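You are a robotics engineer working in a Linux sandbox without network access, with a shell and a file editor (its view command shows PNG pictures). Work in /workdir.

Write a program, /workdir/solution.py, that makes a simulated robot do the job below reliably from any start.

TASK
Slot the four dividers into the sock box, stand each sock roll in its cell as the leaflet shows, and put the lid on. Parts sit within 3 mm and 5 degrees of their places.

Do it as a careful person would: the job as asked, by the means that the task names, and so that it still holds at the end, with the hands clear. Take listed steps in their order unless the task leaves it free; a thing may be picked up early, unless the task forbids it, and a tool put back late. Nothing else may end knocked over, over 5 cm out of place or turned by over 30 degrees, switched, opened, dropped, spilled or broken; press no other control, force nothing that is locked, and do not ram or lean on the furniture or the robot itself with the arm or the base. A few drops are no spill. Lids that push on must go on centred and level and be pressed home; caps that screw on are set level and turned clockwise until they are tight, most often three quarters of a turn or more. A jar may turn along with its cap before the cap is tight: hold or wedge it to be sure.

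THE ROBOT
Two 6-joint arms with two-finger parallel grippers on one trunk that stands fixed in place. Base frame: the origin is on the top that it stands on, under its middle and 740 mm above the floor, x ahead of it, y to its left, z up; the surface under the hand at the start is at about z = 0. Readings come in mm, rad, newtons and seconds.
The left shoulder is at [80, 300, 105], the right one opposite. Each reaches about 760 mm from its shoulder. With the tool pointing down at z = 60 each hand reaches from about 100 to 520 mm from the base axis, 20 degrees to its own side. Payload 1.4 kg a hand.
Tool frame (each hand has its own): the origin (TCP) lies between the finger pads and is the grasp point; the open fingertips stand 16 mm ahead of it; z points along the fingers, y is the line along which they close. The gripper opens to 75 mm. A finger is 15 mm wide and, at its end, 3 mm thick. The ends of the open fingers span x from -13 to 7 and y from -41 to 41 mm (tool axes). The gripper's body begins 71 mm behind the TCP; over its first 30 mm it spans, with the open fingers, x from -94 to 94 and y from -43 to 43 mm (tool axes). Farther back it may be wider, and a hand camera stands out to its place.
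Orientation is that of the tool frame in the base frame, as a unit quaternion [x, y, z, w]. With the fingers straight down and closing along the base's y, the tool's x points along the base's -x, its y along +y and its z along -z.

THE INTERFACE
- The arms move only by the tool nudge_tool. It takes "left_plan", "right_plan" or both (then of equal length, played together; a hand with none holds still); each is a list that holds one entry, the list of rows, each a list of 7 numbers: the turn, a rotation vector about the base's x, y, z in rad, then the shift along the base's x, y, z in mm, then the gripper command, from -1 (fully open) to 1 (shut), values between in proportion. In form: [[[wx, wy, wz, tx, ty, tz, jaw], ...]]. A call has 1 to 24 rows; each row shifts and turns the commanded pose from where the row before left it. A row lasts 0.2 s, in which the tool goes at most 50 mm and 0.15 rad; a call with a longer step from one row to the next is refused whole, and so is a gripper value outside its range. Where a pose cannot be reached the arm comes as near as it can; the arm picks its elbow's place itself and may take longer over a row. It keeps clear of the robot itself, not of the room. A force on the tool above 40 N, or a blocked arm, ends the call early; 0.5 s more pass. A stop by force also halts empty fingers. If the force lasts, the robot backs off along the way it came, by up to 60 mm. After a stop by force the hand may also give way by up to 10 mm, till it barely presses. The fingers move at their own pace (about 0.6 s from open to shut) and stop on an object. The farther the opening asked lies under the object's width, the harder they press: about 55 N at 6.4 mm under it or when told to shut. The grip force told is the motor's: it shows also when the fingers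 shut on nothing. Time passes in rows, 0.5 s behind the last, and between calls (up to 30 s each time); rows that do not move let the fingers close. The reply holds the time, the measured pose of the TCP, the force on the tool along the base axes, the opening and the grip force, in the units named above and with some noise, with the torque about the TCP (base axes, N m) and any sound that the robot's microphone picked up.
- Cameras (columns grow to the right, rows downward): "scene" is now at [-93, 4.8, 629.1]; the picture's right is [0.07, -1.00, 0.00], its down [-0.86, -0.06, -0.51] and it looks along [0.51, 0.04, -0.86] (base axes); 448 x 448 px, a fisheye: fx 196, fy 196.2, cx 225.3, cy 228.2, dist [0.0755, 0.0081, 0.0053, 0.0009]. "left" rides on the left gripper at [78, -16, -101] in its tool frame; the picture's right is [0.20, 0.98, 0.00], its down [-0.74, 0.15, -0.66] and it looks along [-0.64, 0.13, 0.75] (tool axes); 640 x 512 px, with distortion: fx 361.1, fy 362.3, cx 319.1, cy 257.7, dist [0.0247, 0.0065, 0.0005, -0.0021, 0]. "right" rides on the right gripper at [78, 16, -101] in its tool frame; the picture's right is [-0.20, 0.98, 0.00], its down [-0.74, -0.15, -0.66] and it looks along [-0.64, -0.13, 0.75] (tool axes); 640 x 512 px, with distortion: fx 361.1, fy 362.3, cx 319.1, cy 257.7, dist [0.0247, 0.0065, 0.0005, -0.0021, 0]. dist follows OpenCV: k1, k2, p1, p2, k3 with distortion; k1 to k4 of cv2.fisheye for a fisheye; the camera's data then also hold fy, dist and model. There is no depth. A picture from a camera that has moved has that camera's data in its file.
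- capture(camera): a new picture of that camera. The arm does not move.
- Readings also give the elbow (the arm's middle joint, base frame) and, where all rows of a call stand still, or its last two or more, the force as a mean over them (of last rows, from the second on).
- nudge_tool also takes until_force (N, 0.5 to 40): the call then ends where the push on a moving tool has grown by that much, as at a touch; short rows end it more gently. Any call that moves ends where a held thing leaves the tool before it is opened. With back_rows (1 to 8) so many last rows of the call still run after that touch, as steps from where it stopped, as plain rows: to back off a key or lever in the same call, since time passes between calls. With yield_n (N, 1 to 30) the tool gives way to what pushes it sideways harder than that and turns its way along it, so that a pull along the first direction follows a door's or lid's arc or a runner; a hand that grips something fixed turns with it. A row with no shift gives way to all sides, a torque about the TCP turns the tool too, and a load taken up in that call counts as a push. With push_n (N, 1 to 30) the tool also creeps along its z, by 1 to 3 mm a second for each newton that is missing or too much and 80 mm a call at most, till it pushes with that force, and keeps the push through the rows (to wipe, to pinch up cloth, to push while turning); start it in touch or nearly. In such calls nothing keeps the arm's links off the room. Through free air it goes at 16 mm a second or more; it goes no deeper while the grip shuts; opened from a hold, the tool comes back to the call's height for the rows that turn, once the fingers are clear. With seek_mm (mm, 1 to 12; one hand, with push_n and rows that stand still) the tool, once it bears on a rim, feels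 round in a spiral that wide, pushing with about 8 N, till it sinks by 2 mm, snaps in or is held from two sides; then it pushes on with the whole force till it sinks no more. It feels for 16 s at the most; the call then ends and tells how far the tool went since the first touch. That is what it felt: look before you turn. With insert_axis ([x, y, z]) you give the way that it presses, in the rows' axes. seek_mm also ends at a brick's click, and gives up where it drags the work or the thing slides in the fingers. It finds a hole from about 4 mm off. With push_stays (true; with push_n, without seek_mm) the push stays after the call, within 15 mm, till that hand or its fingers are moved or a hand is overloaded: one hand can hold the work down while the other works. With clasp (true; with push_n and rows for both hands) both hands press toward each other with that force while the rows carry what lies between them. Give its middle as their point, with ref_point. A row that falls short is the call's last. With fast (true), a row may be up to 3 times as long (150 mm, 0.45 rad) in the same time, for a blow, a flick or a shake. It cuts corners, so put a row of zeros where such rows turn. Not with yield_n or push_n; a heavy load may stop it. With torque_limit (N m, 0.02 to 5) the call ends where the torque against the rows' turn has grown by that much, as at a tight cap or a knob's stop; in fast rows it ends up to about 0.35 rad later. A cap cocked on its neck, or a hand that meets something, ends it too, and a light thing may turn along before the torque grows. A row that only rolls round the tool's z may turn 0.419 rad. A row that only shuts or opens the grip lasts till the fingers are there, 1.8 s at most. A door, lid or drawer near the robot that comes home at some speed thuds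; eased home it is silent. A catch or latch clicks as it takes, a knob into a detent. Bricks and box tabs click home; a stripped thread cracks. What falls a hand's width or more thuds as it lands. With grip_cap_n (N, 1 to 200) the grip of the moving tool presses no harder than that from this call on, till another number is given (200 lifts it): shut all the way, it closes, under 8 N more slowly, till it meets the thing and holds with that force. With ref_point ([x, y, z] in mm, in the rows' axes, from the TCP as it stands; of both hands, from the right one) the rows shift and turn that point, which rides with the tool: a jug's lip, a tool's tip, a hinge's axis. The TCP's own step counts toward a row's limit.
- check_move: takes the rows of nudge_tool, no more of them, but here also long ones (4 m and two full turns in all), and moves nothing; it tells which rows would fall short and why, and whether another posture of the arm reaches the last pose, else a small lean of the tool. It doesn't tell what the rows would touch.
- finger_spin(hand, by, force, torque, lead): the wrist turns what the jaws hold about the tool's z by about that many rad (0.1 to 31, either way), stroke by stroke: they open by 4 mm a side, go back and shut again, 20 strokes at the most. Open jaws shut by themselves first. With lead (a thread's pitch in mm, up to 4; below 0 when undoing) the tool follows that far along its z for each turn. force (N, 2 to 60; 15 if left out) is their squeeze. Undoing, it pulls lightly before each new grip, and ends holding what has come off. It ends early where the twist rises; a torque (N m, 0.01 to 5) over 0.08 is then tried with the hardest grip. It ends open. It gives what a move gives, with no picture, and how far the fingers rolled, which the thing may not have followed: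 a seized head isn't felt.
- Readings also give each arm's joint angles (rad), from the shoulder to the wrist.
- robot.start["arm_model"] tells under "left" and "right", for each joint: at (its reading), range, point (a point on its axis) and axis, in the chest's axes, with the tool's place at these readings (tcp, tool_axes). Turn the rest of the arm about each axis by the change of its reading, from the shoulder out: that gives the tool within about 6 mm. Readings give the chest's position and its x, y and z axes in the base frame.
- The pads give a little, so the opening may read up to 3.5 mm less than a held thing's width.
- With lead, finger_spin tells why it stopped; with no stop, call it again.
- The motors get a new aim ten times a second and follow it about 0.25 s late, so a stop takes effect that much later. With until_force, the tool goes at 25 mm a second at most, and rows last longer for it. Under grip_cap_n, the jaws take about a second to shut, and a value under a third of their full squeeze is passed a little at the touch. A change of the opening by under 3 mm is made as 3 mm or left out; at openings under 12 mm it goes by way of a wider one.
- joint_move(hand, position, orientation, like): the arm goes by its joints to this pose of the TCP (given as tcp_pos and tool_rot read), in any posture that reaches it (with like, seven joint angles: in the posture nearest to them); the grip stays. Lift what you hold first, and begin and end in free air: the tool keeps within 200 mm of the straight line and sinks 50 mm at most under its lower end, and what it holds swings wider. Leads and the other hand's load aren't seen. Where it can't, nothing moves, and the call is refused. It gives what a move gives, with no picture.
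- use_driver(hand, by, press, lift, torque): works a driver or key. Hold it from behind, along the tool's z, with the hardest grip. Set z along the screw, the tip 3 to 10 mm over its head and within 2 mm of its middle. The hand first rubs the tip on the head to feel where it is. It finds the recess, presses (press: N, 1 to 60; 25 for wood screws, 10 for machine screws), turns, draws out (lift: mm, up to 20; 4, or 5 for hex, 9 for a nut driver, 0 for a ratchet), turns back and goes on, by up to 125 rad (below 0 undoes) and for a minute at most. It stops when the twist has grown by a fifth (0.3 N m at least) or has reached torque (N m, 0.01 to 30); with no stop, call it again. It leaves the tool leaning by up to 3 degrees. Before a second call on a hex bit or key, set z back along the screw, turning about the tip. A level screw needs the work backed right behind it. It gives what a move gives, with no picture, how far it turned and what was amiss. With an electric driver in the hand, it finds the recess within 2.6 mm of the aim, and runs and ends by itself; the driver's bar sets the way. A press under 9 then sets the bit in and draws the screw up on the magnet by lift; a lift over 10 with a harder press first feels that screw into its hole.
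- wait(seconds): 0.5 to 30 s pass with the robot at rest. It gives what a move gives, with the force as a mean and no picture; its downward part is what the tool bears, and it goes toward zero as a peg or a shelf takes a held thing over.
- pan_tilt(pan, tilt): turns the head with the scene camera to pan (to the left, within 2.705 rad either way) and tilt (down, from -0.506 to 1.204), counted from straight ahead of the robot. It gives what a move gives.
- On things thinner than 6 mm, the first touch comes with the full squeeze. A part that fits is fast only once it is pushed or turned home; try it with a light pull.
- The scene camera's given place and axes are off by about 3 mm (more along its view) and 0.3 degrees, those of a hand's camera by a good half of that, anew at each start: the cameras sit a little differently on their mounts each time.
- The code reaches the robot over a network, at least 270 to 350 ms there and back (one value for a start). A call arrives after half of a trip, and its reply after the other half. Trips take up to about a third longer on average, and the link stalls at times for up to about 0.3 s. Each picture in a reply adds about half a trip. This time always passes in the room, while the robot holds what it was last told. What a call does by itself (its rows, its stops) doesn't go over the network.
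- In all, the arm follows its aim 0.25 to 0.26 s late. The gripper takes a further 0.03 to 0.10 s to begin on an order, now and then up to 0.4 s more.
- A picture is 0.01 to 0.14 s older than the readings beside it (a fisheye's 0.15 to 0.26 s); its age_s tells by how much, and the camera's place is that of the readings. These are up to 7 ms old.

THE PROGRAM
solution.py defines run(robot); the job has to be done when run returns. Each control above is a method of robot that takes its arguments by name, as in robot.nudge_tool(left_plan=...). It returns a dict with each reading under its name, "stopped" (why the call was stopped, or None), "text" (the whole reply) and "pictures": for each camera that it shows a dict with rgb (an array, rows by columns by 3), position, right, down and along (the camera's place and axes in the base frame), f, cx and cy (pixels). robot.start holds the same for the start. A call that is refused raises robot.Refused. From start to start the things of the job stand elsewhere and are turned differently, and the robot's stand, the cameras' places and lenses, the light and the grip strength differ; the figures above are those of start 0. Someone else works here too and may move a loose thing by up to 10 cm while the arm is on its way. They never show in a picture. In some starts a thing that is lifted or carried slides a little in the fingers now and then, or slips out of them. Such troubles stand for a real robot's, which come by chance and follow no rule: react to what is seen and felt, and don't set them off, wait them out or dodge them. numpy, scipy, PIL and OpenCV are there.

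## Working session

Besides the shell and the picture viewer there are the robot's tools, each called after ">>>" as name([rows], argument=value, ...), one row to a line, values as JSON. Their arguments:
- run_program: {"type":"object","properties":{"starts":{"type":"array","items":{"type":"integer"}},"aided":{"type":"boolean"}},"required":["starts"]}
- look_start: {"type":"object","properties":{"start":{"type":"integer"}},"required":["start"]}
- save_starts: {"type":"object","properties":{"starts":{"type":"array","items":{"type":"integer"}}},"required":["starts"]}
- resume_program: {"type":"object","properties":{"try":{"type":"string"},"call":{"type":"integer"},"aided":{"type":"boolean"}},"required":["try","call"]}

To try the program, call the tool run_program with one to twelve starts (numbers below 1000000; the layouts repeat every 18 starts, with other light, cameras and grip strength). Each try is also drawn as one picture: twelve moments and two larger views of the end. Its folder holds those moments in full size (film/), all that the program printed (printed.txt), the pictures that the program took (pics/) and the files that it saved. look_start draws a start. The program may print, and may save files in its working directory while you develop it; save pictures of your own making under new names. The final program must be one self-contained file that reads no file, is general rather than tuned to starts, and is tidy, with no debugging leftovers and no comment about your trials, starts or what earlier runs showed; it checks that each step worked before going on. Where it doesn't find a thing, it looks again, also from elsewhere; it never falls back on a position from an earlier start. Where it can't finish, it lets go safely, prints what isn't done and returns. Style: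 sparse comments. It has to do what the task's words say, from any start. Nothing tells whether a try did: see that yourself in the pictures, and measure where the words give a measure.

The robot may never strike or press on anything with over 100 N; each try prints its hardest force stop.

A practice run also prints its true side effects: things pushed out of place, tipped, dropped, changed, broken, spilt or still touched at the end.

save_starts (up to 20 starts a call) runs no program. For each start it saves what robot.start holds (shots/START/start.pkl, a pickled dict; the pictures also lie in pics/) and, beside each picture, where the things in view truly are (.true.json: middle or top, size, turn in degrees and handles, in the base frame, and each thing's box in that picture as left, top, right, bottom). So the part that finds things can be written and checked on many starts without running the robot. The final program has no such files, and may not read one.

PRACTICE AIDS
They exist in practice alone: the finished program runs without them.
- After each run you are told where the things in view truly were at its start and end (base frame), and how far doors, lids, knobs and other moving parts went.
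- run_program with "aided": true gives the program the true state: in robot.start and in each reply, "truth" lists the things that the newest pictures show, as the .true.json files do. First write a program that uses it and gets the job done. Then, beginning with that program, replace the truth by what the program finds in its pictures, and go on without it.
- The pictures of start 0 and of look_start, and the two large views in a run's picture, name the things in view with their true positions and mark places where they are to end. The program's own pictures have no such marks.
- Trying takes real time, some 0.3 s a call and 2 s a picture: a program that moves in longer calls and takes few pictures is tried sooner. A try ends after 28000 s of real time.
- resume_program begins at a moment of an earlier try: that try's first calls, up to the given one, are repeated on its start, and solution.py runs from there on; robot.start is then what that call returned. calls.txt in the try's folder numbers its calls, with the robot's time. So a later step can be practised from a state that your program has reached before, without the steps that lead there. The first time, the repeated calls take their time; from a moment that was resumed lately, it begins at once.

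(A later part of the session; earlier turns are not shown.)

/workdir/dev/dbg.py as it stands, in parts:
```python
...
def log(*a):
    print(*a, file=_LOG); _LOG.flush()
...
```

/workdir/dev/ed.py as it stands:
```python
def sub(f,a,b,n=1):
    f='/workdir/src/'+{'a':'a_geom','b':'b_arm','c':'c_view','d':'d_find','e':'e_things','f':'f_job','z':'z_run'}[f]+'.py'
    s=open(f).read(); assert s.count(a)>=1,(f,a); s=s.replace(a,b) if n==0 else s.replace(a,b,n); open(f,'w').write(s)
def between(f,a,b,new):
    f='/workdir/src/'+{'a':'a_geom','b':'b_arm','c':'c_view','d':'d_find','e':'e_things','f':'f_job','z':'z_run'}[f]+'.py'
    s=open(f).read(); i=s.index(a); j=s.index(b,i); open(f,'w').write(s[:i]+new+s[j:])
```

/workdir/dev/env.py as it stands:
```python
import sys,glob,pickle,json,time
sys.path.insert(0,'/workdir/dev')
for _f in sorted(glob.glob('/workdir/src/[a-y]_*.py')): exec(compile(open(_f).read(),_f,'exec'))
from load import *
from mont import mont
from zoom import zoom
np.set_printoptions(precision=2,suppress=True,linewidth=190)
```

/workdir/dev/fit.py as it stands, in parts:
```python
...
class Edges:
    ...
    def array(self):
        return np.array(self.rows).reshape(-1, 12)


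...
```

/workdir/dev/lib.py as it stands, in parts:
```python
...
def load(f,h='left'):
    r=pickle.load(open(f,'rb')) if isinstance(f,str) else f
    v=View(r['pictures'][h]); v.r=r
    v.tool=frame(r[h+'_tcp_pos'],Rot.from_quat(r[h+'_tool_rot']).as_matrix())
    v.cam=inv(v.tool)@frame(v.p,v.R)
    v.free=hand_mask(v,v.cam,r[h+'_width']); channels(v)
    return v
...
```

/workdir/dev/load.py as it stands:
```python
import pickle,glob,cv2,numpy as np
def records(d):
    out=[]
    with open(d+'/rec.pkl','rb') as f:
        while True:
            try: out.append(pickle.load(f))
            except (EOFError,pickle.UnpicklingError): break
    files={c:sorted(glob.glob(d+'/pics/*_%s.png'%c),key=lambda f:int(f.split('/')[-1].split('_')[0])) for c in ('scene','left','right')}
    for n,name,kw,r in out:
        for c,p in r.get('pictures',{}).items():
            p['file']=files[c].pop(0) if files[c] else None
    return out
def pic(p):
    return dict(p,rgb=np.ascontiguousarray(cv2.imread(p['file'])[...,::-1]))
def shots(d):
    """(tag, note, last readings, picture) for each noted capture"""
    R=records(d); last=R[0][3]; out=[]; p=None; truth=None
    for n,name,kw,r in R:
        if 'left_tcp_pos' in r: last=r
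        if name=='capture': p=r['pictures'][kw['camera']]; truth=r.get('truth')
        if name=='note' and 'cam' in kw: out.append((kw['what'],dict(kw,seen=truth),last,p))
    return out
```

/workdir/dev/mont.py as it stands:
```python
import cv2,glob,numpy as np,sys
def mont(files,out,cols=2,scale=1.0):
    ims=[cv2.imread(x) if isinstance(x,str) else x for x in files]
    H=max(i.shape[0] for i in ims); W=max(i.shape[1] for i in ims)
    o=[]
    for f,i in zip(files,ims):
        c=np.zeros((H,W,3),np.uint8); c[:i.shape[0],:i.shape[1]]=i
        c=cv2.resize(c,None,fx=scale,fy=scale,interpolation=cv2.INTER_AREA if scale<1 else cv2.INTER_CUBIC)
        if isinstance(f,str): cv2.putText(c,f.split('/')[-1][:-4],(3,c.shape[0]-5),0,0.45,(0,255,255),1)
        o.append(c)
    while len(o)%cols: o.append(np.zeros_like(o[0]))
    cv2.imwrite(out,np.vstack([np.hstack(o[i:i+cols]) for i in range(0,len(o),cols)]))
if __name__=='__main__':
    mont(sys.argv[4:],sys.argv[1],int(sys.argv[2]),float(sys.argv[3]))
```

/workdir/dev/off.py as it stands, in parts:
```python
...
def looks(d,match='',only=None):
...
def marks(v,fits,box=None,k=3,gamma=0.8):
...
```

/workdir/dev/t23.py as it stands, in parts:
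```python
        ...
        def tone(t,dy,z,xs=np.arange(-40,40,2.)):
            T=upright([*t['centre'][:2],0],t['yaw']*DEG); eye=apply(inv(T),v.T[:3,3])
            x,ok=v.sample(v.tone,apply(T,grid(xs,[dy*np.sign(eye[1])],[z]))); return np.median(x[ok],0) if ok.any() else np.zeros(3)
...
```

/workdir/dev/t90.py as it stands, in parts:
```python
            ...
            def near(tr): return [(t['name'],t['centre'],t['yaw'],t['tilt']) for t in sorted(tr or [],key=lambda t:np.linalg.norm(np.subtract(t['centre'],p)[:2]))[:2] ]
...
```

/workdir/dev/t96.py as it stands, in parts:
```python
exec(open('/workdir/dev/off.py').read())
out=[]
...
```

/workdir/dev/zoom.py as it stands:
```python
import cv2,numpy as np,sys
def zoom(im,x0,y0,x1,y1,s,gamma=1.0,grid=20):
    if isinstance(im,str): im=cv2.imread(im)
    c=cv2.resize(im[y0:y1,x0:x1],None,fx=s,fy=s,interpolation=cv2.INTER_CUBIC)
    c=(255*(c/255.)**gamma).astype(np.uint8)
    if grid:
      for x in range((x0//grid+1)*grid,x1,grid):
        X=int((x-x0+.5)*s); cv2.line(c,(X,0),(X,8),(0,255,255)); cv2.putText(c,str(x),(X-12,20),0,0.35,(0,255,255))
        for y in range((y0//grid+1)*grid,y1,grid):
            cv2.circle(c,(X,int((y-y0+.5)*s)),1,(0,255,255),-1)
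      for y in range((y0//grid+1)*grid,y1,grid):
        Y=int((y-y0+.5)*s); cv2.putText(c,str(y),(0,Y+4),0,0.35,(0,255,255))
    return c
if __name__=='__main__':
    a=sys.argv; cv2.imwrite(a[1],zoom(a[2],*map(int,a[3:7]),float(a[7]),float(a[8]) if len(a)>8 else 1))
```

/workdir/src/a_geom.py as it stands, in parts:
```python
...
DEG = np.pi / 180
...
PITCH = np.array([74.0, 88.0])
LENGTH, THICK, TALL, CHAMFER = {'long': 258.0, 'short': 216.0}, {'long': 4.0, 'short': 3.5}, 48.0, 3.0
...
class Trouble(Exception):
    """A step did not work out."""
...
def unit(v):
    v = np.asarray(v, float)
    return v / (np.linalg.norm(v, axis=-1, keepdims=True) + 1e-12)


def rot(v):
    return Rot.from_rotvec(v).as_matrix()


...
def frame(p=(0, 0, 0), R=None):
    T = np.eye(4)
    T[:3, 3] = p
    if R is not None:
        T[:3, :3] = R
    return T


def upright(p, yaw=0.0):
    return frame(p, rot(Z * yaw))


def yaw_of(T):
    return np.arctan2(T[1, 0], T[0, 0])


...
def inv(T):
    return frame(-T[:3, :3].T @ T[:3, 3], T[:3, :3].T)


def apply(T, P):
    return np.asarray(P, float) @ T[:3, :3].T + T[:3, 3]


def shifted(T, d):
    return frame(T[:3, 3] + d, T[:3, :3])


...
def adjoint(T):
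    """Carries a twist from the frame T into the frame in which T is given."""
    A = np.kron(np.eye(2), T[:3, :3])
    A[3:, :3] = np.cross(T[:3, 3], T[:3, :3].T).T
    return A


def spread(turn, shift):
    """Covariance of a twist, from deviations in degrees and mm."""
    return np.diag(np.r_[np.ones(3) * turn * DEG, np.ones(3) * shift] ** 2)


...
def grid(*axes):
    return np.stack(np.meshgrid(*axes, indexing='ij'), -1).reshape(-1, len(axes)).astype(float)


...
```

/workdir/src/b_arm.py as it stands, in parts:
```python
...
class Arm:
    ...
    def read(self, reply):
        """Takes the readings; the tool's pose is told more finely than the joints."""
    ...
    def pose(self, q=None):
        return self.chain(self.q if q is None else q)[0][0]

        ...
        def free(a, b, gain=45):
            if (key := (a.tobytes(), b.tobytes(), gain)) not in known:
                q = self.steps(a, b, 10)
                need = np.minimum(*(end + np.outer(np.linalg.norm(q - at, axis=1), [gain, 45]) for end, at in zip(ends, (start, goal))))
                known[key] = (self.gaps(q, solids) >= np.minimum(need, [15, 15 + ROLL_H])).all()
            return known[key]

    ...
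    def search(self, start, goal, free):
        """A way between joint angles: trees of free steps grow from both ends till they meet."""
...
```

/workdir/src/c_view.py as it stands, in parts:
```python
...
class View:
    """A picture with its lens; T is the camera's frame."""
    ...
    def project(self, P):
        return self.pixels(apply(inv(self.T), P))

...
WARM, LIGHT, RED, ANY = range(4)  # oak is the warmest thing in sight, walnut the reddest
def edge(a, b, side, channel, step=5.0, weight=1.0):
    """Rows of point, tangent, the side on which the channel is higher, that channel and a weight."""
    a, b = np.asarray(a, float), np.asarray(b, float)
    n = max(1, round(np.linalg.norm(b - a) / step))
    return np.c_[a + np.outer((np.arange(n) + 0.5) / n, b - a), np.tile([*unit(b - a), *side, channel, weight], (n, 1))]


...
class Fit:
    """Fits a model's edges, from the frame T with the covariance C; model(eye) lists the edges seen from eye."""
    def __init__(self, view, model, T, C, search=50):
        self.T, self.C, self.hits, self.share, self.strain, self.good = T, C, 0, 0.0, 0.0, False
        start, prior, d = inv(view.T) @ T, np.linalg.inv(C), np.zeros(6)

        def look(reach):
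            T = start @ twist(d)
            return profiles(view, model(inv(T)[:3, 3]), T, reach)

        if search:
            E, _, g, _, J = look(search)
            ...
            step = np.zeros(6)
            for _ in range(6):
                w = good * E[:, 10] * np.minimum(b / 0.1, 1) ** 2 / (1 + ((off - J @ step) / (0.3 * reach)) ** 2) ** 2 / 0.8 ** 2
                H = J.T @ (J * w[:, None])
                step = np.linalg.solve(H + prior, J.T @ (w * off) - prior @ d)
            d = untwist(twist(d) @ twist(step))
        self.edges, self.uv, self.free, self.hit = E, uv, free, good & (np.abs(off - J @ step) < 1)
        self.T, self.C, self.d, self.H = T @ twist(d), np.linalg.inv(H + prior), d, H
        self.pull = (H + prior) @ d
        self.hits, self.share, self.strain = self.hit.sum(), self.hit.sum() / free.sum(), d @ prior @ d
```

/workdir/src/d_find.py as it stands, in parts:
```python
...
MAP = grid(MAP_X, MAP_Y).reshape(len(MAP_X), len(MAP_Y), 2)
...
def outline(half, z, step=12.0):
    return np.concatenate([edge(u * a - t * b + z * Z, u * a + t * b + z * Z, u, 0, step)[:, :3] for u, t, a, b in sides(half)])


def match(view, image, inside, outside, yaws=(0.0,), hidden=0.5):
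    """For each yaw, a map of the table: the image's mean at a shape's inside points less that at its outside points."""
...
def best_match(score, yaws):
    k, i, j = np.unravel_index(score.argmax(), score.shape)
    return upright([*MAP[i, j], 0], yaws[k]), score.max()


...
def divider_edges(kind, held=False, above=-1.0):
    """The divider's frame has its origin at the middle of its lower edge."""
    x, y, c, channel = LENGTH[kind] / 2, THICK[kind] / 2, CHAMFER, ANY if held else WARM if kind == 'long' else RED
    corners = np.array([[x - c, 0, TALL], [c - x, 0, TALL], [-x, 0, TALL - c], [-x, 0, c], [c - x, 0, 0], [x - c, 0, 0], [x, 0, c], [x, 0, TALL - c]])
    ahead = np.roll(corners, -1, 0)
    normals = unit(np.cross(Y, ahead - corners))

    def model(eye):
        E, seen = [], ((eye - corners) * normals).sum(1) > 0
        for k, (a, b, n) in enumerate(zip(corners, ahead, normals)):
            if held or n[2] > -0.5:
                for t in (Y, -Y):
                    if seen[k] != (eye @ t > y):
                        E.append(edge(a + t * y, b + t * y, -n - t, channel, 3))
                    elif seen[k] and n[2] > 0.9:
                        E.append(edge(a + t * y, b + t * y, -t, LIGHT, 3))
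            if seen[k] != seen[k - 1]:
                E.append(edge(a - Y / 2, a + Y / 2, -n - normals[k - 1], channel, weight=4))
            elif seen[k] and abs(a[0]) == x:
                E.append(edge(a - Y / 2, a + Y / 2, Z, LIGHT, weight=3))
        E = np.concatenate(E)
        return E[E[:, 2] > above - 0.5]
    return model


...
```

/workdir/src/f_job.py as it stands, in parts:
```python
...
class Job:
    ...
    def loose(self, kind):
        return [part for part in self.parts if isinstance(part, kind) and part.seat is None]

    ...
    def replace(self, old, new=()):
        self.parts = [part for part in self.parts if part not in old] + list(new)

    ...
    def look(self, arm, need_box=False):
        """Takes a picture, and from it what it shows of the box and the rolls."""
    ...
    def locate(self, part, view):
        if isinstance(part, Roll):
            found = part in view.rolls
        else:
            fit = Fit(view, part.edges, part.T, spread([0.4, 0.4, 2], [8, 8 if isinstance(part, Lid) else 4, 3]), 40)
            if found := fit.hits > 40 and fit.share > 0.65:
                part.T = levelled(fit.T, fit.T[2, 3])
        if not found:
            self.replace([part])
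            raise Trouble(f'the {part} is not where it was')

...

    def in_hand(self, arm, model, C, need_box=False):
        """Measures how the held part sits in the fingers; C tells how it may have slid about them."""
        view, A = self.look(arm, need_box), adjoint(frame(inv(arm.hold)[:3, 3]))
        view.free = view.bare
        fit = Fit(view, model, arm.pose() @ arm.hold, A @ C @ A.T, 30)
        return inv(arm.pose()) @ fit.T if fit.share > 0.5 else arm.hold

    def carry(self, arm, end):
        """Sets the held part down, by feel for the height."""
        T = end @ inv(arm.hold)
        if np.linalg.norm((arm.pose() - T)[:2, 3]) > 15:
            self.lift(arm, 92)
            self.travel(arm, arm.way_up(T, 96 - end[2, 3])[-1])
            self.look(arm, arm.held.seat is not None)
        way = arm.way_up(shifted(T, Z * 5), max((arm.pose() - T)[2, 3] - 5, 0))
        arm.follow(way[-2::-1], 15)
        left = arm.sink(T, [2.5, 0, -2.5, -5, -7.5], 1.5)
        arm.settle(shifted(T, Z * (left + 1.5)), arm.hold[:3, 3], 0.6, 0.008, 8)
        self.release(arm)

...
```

```bash
cd /workdir && python3 dev/mont.py /tmp/m.png 2 0.9 runs/044_start141/dbg/074.jpg runs/044_start141/dbg/099.jpg runs/044_start141/dbg/110.jpg runs/044_start141/dbg/112.jpg; python3 - <<'E'
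exec(open('/workdir/dev/env.py').read())
for n,name,kw,r in records('runs/044_start141'):
    if name=='capture' and n in (74,85,99,110,112,132,163,186,350,955,960):
        print(n,[(t['centre'],t['yaw'],t['tilt']) for t in r['truth'] if 'long' in t['name'] or t['name'].endswith('box')])
E
awk '/^TROUBLE 916/{f=1} f{print}' runs/044_start141/log.txt | head -50 | grep -v glide | cut -c1-200
```

```text
74 [([157.0, 405.0, 24.0], -86.0, 0), ([362.0, 81.0, 30.0], 90.0, 0), ([325.0, 80.0, 40.0], -90.0, 0)]
85 [([155.0, 473.0, 118.0], -87.0, 1), ([362.0, 81.0, 30.0], 90.0, 0), ([325.0, 80.0, 40.0], -90.0, 0)]
99 [([154.0, 475.0, 24.0], -87.0, 0), ([362.0, 81.0, 30.0], 90.0, 0), ([325.0, 80.0, 40.0], -90.0, 0)]
110 [([365.0, 154.0, 118.0], 125.0, 0), ([362.0, 81.0, 30.0], 90.0, 0), ([325.0, 80.0, 40.0], -90.0, 0)]
112 [([296.0, 56.0, 118.0], 105.0, 0), ([362.0, 81.0, 30.0], 90.0, 0), ([325.0, 80.0, 40.0], -90.0, 0)]
132 [([287.0, 53.0, 97.0], 90.0, 4), ([362.0, 81.0, 30.0], 90.0, 0), ([325.0, 80.0, 40.0], -90.0, 0)]
163 [([364.0, 153.0, 147.0], 125.0, 18), ([362.0, 81.0, 30.0], 90.0, 0), ([325.0, 80.0, 40.0], -90.0, 0)]
TROUBLE 916 Trouble('the long divider does not go into its place') attempt:1584/assemble:1559
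932 left  recover:1573/carry:1278        box -- hits   0 share 0.00 strain  0.0 moved [ 0.   0.4 -0.3] tcp [161.4 380.8 136. ] w 3.0 rolls 5
     sink recover:1573/carry:1281 left 6.1 F [-1.8  2.5 21.3]
     settle recover:1573/carry:1282 calls 6 from [ 0.6 -0.7 -0.4 -1.9 -3.4 -1.4] to [-0.  -0.1 -0.1  0.3 -0.4 -0.1] F [-1.9 -0.5  3.4]
950 left  find_dividers:1320             box -- hits   0 share 0.00 strain  0.0 moved [ 0.  0. -0.] tcp [263.  337.2 150.4] w 75.0 rolls 5
952 left  find_dividers:1320             box -- hits   0 share 0.00 strain  0.0 moved [ 0.  0. -0.] tcp [324.3 301.8 144.7] w 75.0 rolls 5
     choose left long divider [153.3 478.4   0. ] cost 31 [-71.   0.  39.] (yaw 94 lean 0) (yaw -90 lean 0) t 0.1
     choose left long divider [153.3 478.4   0. ] cost 31 [-71.4   0.   38.8] (yaw 94 lean 5) (yaw -90 lean 5) t 0.1
954 left  take:1219                      box -- hits   0 share 0.00 strain  0.0 moved [-0.  0. -0.] tcp [160.1 381.6  99.7] w 49.9 rolls 5
     fit take:1219: hits 185 share 0.95 strain 0.9 d [-0.1  0.   0.   1.9 -0.6  2.5] sd [0.2 0.2 0.  0.5 0.3 1.7]
     settle take:1221/grasp:1229 calls 0 from [-0.   0.  -0.2  0.1  0.1  0.1] to [-0.   0.  -0.2  0.1  0.1  0.1] F [ 0.7 -1.7  2.1]
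     settle take:1221/grasp:1231 calls 3 from [-0.  -0.1  0.2 -1.2  0.   0.2] to [-0.2  0.   0.4  0.   0.2 -0. ] F [ 0.2 -2.   0.1]
967 left  slot:1352                      box ok hits 104 share 0.75 strain  0.9 moved [ 0.2  0.8 -0. ] tcp [310.8 234.7 135.3] w 3.2 rolls 5
     fit slot:1352: hits 49 share 0.91 strain 0.3 d [ 0.1 -0.   0.1  0.4  0.2 -0.7] sd [0.2 0.3 0.1 0.3 0.3 1.7]
969 left  slot:1355                      box ok hits 169 share 0.80 strain  0.1 moved [-0.4 -0.3 -0.1] tcp [270.7 150.2 134.3] w 3.2 rolls 5
     fit slot:1355: hits 38 share 0.69 strain 0.6 d [-0.   0.2  0.1  0.2  0.3 -2. ] sd [0.2 0.3 0.2 0.4 0.4 2. ]
     sink slot:1360 left 74.0 F [ 2.7 -1.6  1.9]
977 left  slot:1367                      box ok hits 169 share 0.89 strain  2.0 moved [-0.7 -0.5 -0.1] tcp [289.2 154.7 105.7] w 3.2 rolls 5
     sink slot:1368 left 2.6 F [ 5.6 -3.8  1.8]
```

View /tmp/m.png

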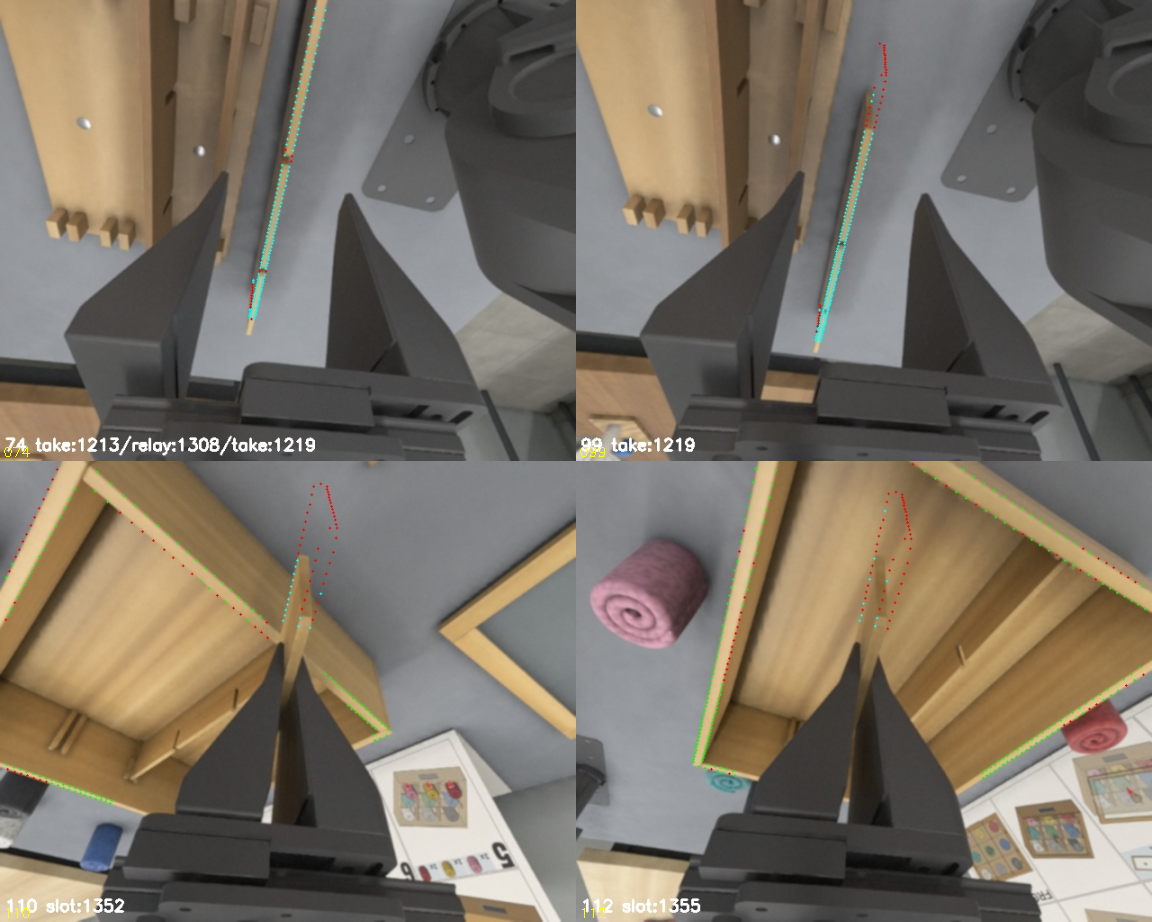

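```bash
cd /workdir && python3 - <<'E'
import glob,re,numpy as np
S={0:[],1:[]}
for f in sorted(glob.glob('runs/03[4-7]_*/log.txt')+glob.glob('runs/04[34]_*/log.txt')):
    k=0
    for l in open(f):
        m=re.search(r'fit slot:(\d+): hits (\d+) share ([\d.]+)',l)
        if m:
            S[k%2].append((float(m[3]),int(m[2]),f[5:-8])); k+=1
for k in S:
    s=sorted(S[k]); print(k,len(s),[x for x in s if '141' not in x[2]][:12])
E
cat > dev/t98.py <<'E'
exec(open('/workdir/dev/off.py').read())
def score(f): return f.hits*(2-1/f.share) if f.hits else -999
for d in sorted(glob.glob('runs/03[67]_*')+glob.glob('runs/04[34]_*'))[int(sys.argv[1])::2]:
    for n,tag,job,arm in looks(d,'take'):
        if not tag.split('/')[-1].startswith('take'): continue
        parts=[p for p in job.loose(Divider) if abs(apply(inv(p.T),arm.pose()[:3,3])[1])<8 and np.linalg.norm((p.T-arm.pose())[:2,3])<150]
        if not parts: continue
        part=parts[0]; v=job.look(arm)
        true=min([t for t in job.truth if part.name in t['name']],key=lambda t:np.linalg.norm(np.subtract(t['centre'],part.T[:3,3])[:2]))
        C=spread([0.4,0.4,2],[8,4,3]); F=[Fit(v,part.edges,part.T@frame(X*x),C,40) for x in (0,-14,14,-28,28)]
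        b=max(F,key=score); al=lambda f: apply(inv(f.T),np.array(true['centre']))[0]
        if abs(al(b)-al(F[0]))>2 or np.sqrt(b.C[3,3])>2: print(d[5:],n,'relay' if 'relay' in tag else 'final',part.name,'first %.0f (%d, sd %.1f) best %.0f (%d, sd %.1f)'%(al(F[0]),score(F[0]),np.sqrt(F[0].C[3,3]),al(b),score(b),np.sqrt(b.C[3,3])))
E
(python3 dev/t98.py 0 > /tmp/a.txt &  python3 dev/t98.py 1 > /tmp/b.txt; wait); sort /tmp/a.txt /tmp/b.txt
```

```text
0 215 [(0.23, 11, '037_start92'), (0.58, 19, '044_start143'), (0.71, 41, '037_start92'), (0.8, 43, '034_start88'), (0.81, 34, '043_start132'), (0.81, 38, '037_start106'), (0.83, 49, '037_start92'), (0.84, 31, '044_start143'), (0.84, 41, '034_start70'), (0.84, 46, '036_start79'), (0.85, 34, '043_start135'), (0.85, 40, '044_start142')]
1 212 [(0.59, 30, '037_start95'), (0.64, 34, '036_start82'), (0.65, 34, '036_start82'), (0.66, 35, '036_start82'), (0.67, 39, '037_start92'), (0.68, 38, '037_start93'), (0.7, 37, '037_start87'), (0.7, 37, '037_start92'), (0.7, 38, '037_start87'), (0.7, 40, '037_start95'), (0.71, 25, '044_start143'), (0.71, 39, '044_start149')]
037_start87 70 relay long first 9 (131, sd 3.0) best 4 (133, sd 3.2)
037_start95 77 relay long first -2 (128, sd 3.1) best -2 (128, sd 3.1)
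044_start138 121 final short first -6 (94, sd 0.6) best -4 (103, sd 0.9)
044_start138 163 final short first -10 (81, sd 0.7) best 1 (93, sd 0.8)
044_start141 74 relay long first 22 (125, sd 3.9) best 3 (145, sd 3.2)
044_start141 99 final long first 23 (121, sd 6.6) best -1 (153, sd 0.8)
044_start144 73 final long first -6 (132, sd 0.7) best -3 (152, sd 0.7)
044_start149 73 relay long first -10 (134, sd 3.1) best -13 (140, sd 3.1)
044_start167 147 final short first -4 (105, sd 0.6) best 0 (108, sd 2.0)
044_start167 75 relay long first -4 (132, sd 3.0) best -6 (133, sd 3.1)
```

```bash
cd /workdir && grep -h "fit cover:" runs/03[4-7]_*/log.txt runs/04[034]_*/log.txt | awk '{print $6}' | sort -n | head -5 | tr '\n' ' '; python3 - <<'E'
import sys; sys.path.insert(0,'dev')
from ed import *
open('src/c_view.py','a').write('''

def fit_along(view, model, T, C):
    """The best of several fits that begin at T and beside it, along its x."""
    return max((Fit(view, model, T @ frame(X * d), C, 40) for d in (0, -14, 14, -28, 28)), key=lambda fit: fit.score)
''')
sub('c',"self.T, self.C, self.hits, self.share, self.strain, self.good = T, C, 0, 0.0, 0.0, False","self.T, self.C, self.hits, self.share, self.score, self.strain, self.good = T, C, 0, 0.0, 0, 0.0, False")
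sub('c',"""        self.pull = (H + prior) @ d
        self.hits, self.share, self.strain = self.hit.sum(), self.hit.sum() / free.sum(), d @ prior @ d
""","""        self.pull, self.strain = (H + prior) @ d, d @ prior @ d
        self.hits, self.share, self.score = self.hit.sum(), self.hit.sum() / free.sum(), 2 * self.hit.sum() - free.sum()
""")
sub('f',"fit = Fit(view, part.edges, part.T, spread([0.4, 0.4, 2], [8, 8 if isinstance(part, Lid) else 4, 3]), 40)","fit = fit_along(view, part.edges, part.T, spread([0.4, 0.4, 2], [8, 8 if isinstance(part, Lid) else 4, 3]))")
between('f',"    def in_hand(self","    def carry(self",'''    def in_hand(self, arm, model, C, over_box=False):
        """Measures how the held part sits in the fingers; C tells how it may have slid about them."""
        view, A = self.look(arm, over_box), adjoint(frame(inv(arm.hold)[:3, 3]))
        view.free, T, C = view.bare, arm.pose() @ arm.hold, A @ C @ A.T
        if (fit := Fit(view, model, T, C, 30)).share > 0.5:
            return inv(arm.pose()) @ fit.T
        if over_box:  # wood hardly shows against wood
            return arm.hold
        if (fit := fit_along(view, model, T, 4 * C)).share > 0.6:
            return inv(arm.pose()) @ fit.T
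        raise Trouble(f'the {arm.held} is not seen in the fingers')

''')
E
python3 - <<'E'
exec(open('/workdir/dev/off.py').read())
for d,only in (('runs/044_start141',(110,122,163,186)),('runs/037_start92',None),('runs/044_start143',None)):
  for n,tag,job,arm in looks(d,'slot',only):
    if not tag.endswith(('1352','1353')) and only: continue
    part=arm.held; v=job.look(arm); v.free=v.bare; A=adjoint(frame(inv(arm.hold)[:3,3])); C=A@spread([0.3,2,0.25],[3,1.5,2.5])@A.T
    m=divider_edges(part.name,True); T=arm.pose()@arm.hold
    f=Fit(v,m,T,C,30)
    if f.share>0.6: continue
    b=fit_along(v,m,T,4*C); true=min([t for t in job.truth if part.name in t['name']],key=lambda t:np.linalg.norm(np.subtract(t['centre'],T[:3,3])[:2]))
    print(d,n,tag,f.share.round(2),b.share.round(2),b.hits,apply(b.T,Z*24),np.arccos(b.T[2,2])/DEG,true['centre'],true['tilt'])
E
```

```text
0.68 0.69 0.69 0.70 0.70 runs/044_start141 110 slot:1352 0.27 0.97 28 [366.91 156.78 117.14] 1.0016782669825246 [365.0, 154.0, 118.0] 0
runs/044_start141 122 slot:1352 0.27 0.87 26 [365.32 153.54 125.85] 2.4392286473639024 [364.0, 151.0, 125.0] 3
runs/044_start141 163 slot:1352 0.16 0.46 11 [369.51 149.63 122.76] 1.5145630017326346 [364.0, 153.0, 147.0] 18Traceback (most recent call last):
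  File "<stdin>", line 6, in <module>
AttributeError: 'NoneType' object has no attribute 'name'
```

```bash
cd /workdir && grep -h "landings\|TRACE\|TROUBLE" runs/044_start139/log.txt runs/044_start143/log.txt | cut -c1-150 | head -20; ls runs/044_start139/dbg | tr '\n' ' ' | cut -c1-600
```

```text
TROUBLE 84 Trouble('left arm stopped: stopped in row 4 (left hand): the held thing left the tool; the commanded pose is now the measured one') attempt
 92 left  trace:1527/landings:1509       box ok hits 100 share 0.99 strain  0.5 moved [-0.1  0.1 -0.9] tcp [206.4 604.6 175.4] w 74.7 rolls 5
 94 left  trace:1527/landings:1509       box ok hits  92 share 0.98 strain  0.6 moved [-0.2  0.5  0. ] tcp [201.  576.7 204.7] w 74.7 rolls 5
TRACE 94 long divider from [318.2 608.3   0. ] 68 to [318.2 608.3  24. ] yaw 68.2 tilt 0.0 true [([362.0, 280.0, 30.0], 90.0, 0), ([333.0, 609.0, 6.0]
TROUBLE 94 Trouble('the long divider has slipped out and is not seen') attempt:1584/assemble:1551/trace:1534
TROUBLE 107 Trouble('the long divider was not found') attempt:1584/assemble:1544
TROUBLE 120 Trouble('the long divider was not found') attempt:1584/assemble:1544
TROUBLE 133 Trouble('the long divider was not found') attempt:1584/assemble:1544
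TROUBLE 146 Trouble('the long divider was not found') attempt:1584/assemble:1544
TROUBLE 318 Trouble('left arm stopped: stopped in row 13 (left hand): the held thing left the tool; the commanded pose is now the measured one') attem
326 left  trace:1527/landings:1509       box -- hits   0 share 0.00 strain  0.0 moved [-0.3 -0.3 -0.3] tcp [204.5 504.  183.4] w 75.0 rolls 4
328 left  trace:1527/landings:1509       box -- hits   0 share 0.00 strain  0.0 moved [-0. -0. -0.] tcp [211.5 516.1 180.2] w 75.0 rolls 4
TRACE 328 short divider from [185.9 533.3   0. ] 44 to [185.9 533.3  24. ] yaw 44.4 tilt 0.0 true [([325.0, 236.0, 30.0], 180.0, 0), ([159.0, 540.0, 9
TROUBLE 328 Trouble('the short divider has slipped out and is not seen') attempt:1584/assemble:1551/trace:1534
TROUBLE 341 Trouble('the short divider was not found') attempt:1584/assemble:1544
TROUBLE 355 Trouble('the short divider was not found') attempt:1584/assemble:1544
TROUBLE 368 Trouble('the short divider was not found') attempt:1584/assemble:1544
TROUBLE 382 Trouble('the short divider was not found') attempt:1584/assemble:1544
009.jpg 009.pkl 011.jpg 011.pkl 013.jpg 013.pkl 015.jpg 015.pkl 017.jpg 017.pkl 019.jpg 019.pkl 021.jpg 021.pkl 023.jpg 023.pkl 025.jpg 025.pkl 035.jpg 035.pkl 037.jpg 037.pkl 045.jpg 045.pkl 069.jpg 069.pkl 071.jpg 071.pkl 092.jpg 092.pkl 094.jpg 094.pkl 101.jpg 101.pkl 103.jpg 103.pkl 105.jpg 105.pkl 107.jpg 107.pkl 114.jpg 114.pkl 116.jpg 116.pkl 118.jpg 118.pkl 120.jpg 120.pkl 127.jpg 127.pkl 129.jpg 129.pkl 131.jpg 131.pkl 133.jpg 133.pkl 140.jpg 140.pkl 142.jpg 142.pkl 144.jpg 144.pkl 146.jpg 146.pkl trouble_084.pkl_ trouble_094.pkl_ trouble_107.pkl_ trouble_120.pkl_ trouble_133.pkl_ tro
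```

```bash
cd /workdir && cat > dev/t99.py <<'E'
exec(open('/workdir/dev/off.py').read())
ims=[]
for d,only in (('runs/044_start139',(92,94,103)),('runs/044_start143',(326,328,335))):
    for n,tag,job,arm in looks(d,'',only):
        v=job.look(arm); ims.append(cv2.resize(marks(v,[],k=1),None,fx=0.8,fy=0.8,interpolation=cv2.INTER_AREA))
cv2.imwrite('/tmp/m.png',np.vstack([np.hstack(ims[:3]),np.hstack(ims[3:6])]))
E
python3 dev/t99.py; python3 -c "
import json;d=json.load(open('start0/pics/000_scene.true.json')) if __import__('os').path.exists('start0/pics/000_scene.true.json') else None
print(str(d)[:900])"
```

```text
None
```

View /tmp/m.png

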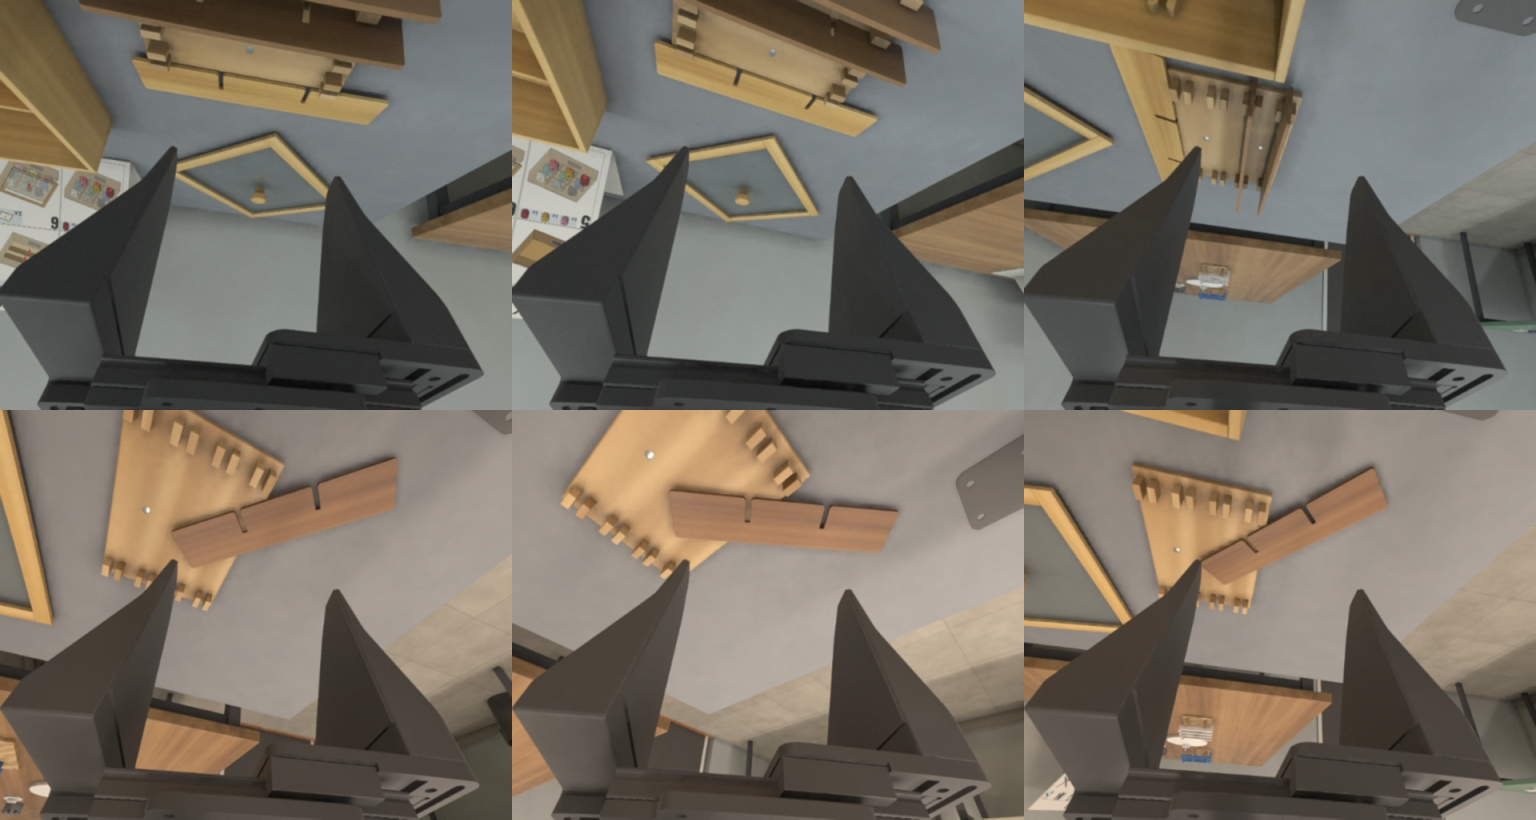

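```bash
cd /workdir && cp -r src old/src_044 && python3 - <<'E'
import sys; sys.path.insert(0,'dev')
from ed import *
sub('d',"""        E = np.concatenate(E)
        return E[E[:, 2] > above - 0.5]
    return model
""","""        if held and abs(eye[1]) > 60:
            E += [edge(p + X * s, p + X * s + Z * 18, X * np.sign(s), ANY, 3) for p in notches + Y * y * np.sign(eye[1]) for s in (2.2, -2.2)]
        E = np.concatenate(E)
        return E[E[:, 2] > above - 0.5]
    return model


def laid(side):
    \"\"\"The frame of a divider that lies on a face, from the frame of its middle.\"\"\"
    return frame(R=rot(X * side * np.pi / 2)) @ frame(-Z * TALL / 2)


def lying(view, kind, near):
    \"\"\"Likely frames of a divider that lies near a point: on the table, on other dividers or on the box.\"\"\"
    slope = np.linalg.norm([cv2.Sobel(view.tone, -1, dx, 1 - dx) for dx in (0, 1)], axis=0).sum(-1)
    image = cv2.GaussianBlur(cv2.dilate(np.clip(slope - 0.3, 0, 1), np.ones((5, 5))), (0, 0), 1.5) - 0.5 * view.wood
    half, yaws, found = np.array([LENGTH[kind], TALL]) / 2, np.arange(-90, 90, 3) * DEG, []
    for z in (6, 56, 82):
        score = match(view, image, outline(half, z, 6), outline(half - 12, z), yaws, 0) - np.linalg.norm(MAP - near[:2], axis=2) / 1500
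        found += [(*best_match(score[k:k + 2], yaws[k:]), z) for k in range(0, len(yaws), 2)]
    return [shifted(T, Z * z) @ laid(side) for T, _, z in sorted(found, key=lambda f: -f[1])[:12] for side in (1, -1)]
""")
sub('d',"""    normals = unit(np.cross(Y, ahead - corners))
""","""    normals = unit(np.cross(Y, ahead - corners))
    notches = grid([-1, 1], [0], [1]) * ([PITCH[1] / 2, 0, TALL / 2 + 3] if kind == 'long' else [PITCH[0] / 2, 0, 3])
""")
E
cat > dev/t100.py <<'E'
exec(open('/workdir/dev/off.py').read())
import os
for d in sorted(sum((glob.glob('runs/%s'%a) for a in sys.argv[1:]),[])):
    L=list(looks(d,'landings')); last=None
    for (n,tag,job,arm),(n2,tag2,job2,arm2) in zip(L[::2],L[1::2]):
        part=[p for p in job.parts if getattr(p,'fallen',None) is not None][0]
        if isinstance(part,Lid): continue
        true=min([t for t in job2.truth if part.name+' divider' in t['name']],key=lambda t:np.linalg.norm(np.subtract(t['centre'],part.fallen[:3,3])[:2])-100*(t['tilt']>20))
        if true==last: continue
        last=true; V=[job.look(arm),job2.look(arm2)]
        for v in V:
            for k in ('rolls','rgb','bare','light'): v.__dict__.pop(k,None)
        box=[t['centre'] for t in job2.truth if t['name'].endswith('box')]
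        pickle.dump((d[5:].replace('start','')+'_%d'%n,part.name,part.fallen,part.origin,job2.box,box,[v.__dict__ for v in V],true),open('/tmp/ld_%s_%03d.pkl'%(d[5:].replace('start',''),n),'wb'))
E
rm /tmp/fd_*; python3 dev/t100.py '04[234]_*'; ls /tmp/ld_* | wc -l
cat > dev/t101.py <<'E'
exec(open('/workdir/dev/env.py').read())
def mkv(d):
    v=View.__new__(View); v.__dict__.update(d); return v
for f in sorted(glob.glob('/tmp/ld_*'))[int(sys.argv[1])::2]:
    tag,name,T,origin,box,tb,V,true=pickle.load(open(f,'rb')); near,far=[mkv(v) for v in V]
    if true['tilt']<20: continue
    t0=time.process_time(); model=divider_edges(name,True); fits=[]
    A=adjoint(frame(Z*TALL/2)); C=A@spread([6,3,4],[6,6,6])@A.T
    G=lying(near,name,T[:3,3])
    for g in G:
        a=Fit(near,model,g,C,25); b=Fit(far,model,a.T,C/4,20); a=Fit(near,model,b.T,C/9,10)
        fits.append((a.hits+b.hits,min(a.share,b.share),b.T))
    order=sorted(range(len(fits)),key=lambda k:-fits[k][0]*fits[k][1])
    print(tag,name,'slip',T[:2,3].round(),round(yaw_of(T)/DEG),'true',true['centre'],true['yaw'],true['tilt'],'off',tb and (box[:2,3]-tb[0][:2]).round(),'cpu %.0f'%(time.process_time()-t0))
    for k in order[:3]:
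        h,s,B=fits[k]; print('     ',k,h,round(s,2),apply(B,Z*24).round(),'yaw %.0f tilt %.0f pitch %.0f up'%(yaw_of(B)/DEG,np.arccos(B[2,2])/DEG,np.arcsin(B[2,0])/DEG),B[:2,2].round(1))
E
(python3 dev/t101.py 0 > /tmp/a.txt &  python3 dev/t101.py 1 > /tmp/b.txt; wait); cat /tmp/a.txt /tmp/b.txt
```

```text
25
042_126_279 short slip [359. 176.] -13 true [320.0, 141.0, 2.0] 161.0 90 off [7. 2.] cpu 7
      0 243 0.57 [324. 141.   2.] yaw -19 tilt 92 pitch 1 up [-0.3 -0.9]
      6 241 0.57 [324. 141.   2.] yaw -19 tilt 92 pitch 1 up [-0.3 -0.9]
      11 278 0.49 [325. 142.   2.] yaw -19 tilt 90 pitch -0 up [0.3 0.9]
043_134_44 long slip [294.  73.] -99 true [222.0, -26.0, 52.0] 63.0 100 off [2. 2.] cpu 7
      3 198 0.31 [337. 146.  51.] yaw -87 tilt 101 pitch 1 up [1. 0.]
      14 194 0.3 [338. 144.  52.] yaw 92 tilt 96 pitch 1 up [1. 0.]
      0 147 0.34 [292. -67.   1.] yaw 27 tilt 100 pitch -3 up [ 0.4 -0.9]
044_143_326 short slip [186. 533.] 44 true [159.0, 540.0, 9.0] -136.0 93 off [2. 0.] cpu 7
      1 353 0.9 [160. 542.  10.] yaw 44 tilt 97 pitch 3 up [-0.7  0.7]
      11 352 0.9 [159. 542.  10.] yaw 44 tilt 97 pitch 3 up [-0.7  0.7]
      3 349 0.89 [160. 542.  10.] yaw 44 tilt 97 pitch 3 up [-0.7  0.7]
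042_125_272 short slip [365. 323.] 4 true [327.0, 254.0, 62.0] 165.0 87 off [1. 6.] cpu 7
      21 198 0.75 [327. 260.  62.] yaw -15 tilt 87 pitch 8 up [0.2 1. ]
      15 195 0.75 [327. 260.  62.] yaw -15 tilt 87 pitch 8 up [0.2 1. ]
      10 202 0.54 [430. 355.  54.] yaw 89 tilt 89 pitch -3 up [ 1. -0.]
042_130_281 short slip [367. 348.] 6 true [321.0, 270.0, 76.0] 179.0 39 off [7. 5.] cpu 7
      9 213 0.51 [327. 370.  78.] yaw 2 tilt 51 pitch -1 up [-0.   0.8]
      7 175 0.58 [324. 270.  91.] yaw -2 tilt 89 pitch -2 up [0. 1.]
      10 185 0.47 [399. 366.  56.] yaw 86 tilt 89 pitch -2 up [ 1.  -0.1]
043_133_42 long slip [223.  52.] -127 true [241.0, 1.0, 47.0] 63.0 89 off [2. 8.] cpu 7
      17 199 0.47 [397. 125.  13.] yaw -0 tilt 97 pitch 0 up [0. 1.]
      19 184 0.43 [356. 166.  75.] yaw -0 tilt 82 pitch 2 up [0. 1.]
      16 167 0.46 [400. 126.  16.] yaw -0 tilt 73 pitch 0 up [-0. -1.]
044_139_92 long slip [318. 608.] 68 true [333.0, 609.0, 6.0] -90.0 80 off [6. 2.] cpu 5
      1 370 0.79 [341. 611.   8.] yaw -90 tilt 104 pitch 0 up [ 1. -0.]
      2 366 0.79 [342. 611.   7.] yaw 90 tilt 104 pitch 0 up [1. 0.]
      13 364 0.79 [342. 611.   6.] yaw -90 tilt 104 pitch -0 up [1. 0.]
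```

```bash
cd /workdir && cat > dev/t102.py <<'E'
exec(open('/workdir/dev/off.py').read())
def mkv(d):
    v=View.__new__(View); v.__dict__.update(d); return v
ims=[]
for f in sys.argv[1:]:
    tag,name,T,origin,box,tb,V,true=pickle.load(open('/tmp/ld_%s.pkl'%f,'rb')); near,far=[mkv(v) for v in V]
    model=divider_edges(name,True); A=adjoint(frame(Z*TALL/2)); C=A@spread([6,3,4],[6,6,6])@A.T
    p=np.array(true['centre'])+np.r_[box[:2,3]-tb[0][:2],0]; R=[]
    for side in (1,-1):
        g=upright(p,true['yaw']*DEG)@laid(side)
        a=Fit(near,model,g,C,25); b=Fit(far,model,a.T,C/4,20); a=Fit(near,model,b.T,C/9,10); R.append((a.hits+b.hits,a,b)); print(f,side,a.hits,a.share,b.hits,b.share,np.arccos(b.T[2,2])/DEG,b.T[:2,2])
    _,a,b=max(R,key=lambda r:r[0]); row=[]
    for v,ft in ((near,a),(far,b)):
        v.rgb=np.exp(np.stack([v.tone[...,0]+v.tone[...,1]*2/3-v.tone[...,2]/3,v.tone[...,0]-v.tone[...,1]/3-v.tone[...,2]/3,v.tone[...,0]+v.tone[...,2]*2/3-v.tone[...,1]/3],-1))*100
        c=v.project(p).round().astype(int); x0,y0=np.clip(c-[200,75],0,[240,362])
        row.append(marks(v,[ft],(x0,y0,x0+400,y0+150),2))
    ims.append(np.hstack(row))
cv2.imwrite('/tmp/m.png',np.vstack(ims))
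E
python3 dev/t102.py 044_139_092 042_126_279 043_134_044 043_133_042
```

```text
044_139_092 1 198 0.6387096774193548 199 0.6419354838709678 86.02635773924774 [-1.   -0.01]
044_139_092 -1 180 0.7964601769911505 191 0.8451327433628318 103.84380411047435 [0.97 0.  ]
042_126_279 1 165 0.6156716417910447 106 0.462882096069869 90.33543633433163 [0.33 0.94]
042_126_279 -1 146 0.7373737373737373 97 0.5705882352941176 91.92780333470935 [-0.32 -0.95]
043_134_044 1 168 0.7400881057268722 50 0.46296296296296297 98.0309919427324 [ 0.85 -0.51]
043_134_044 -1 68 0.22895622895622897 35 0.25547445255474455 77.90471067141809 [-0.88  0.43]
043_133_042 1 55 0.2570093457943925 56 0.24778761061946902 94.37609667310716 [ 0.89 -0.44]
043_133_042 -1 211 0.6918032786885245 189 0.6872727272727273 89.1956840335508 [-0.89  0.46]
```

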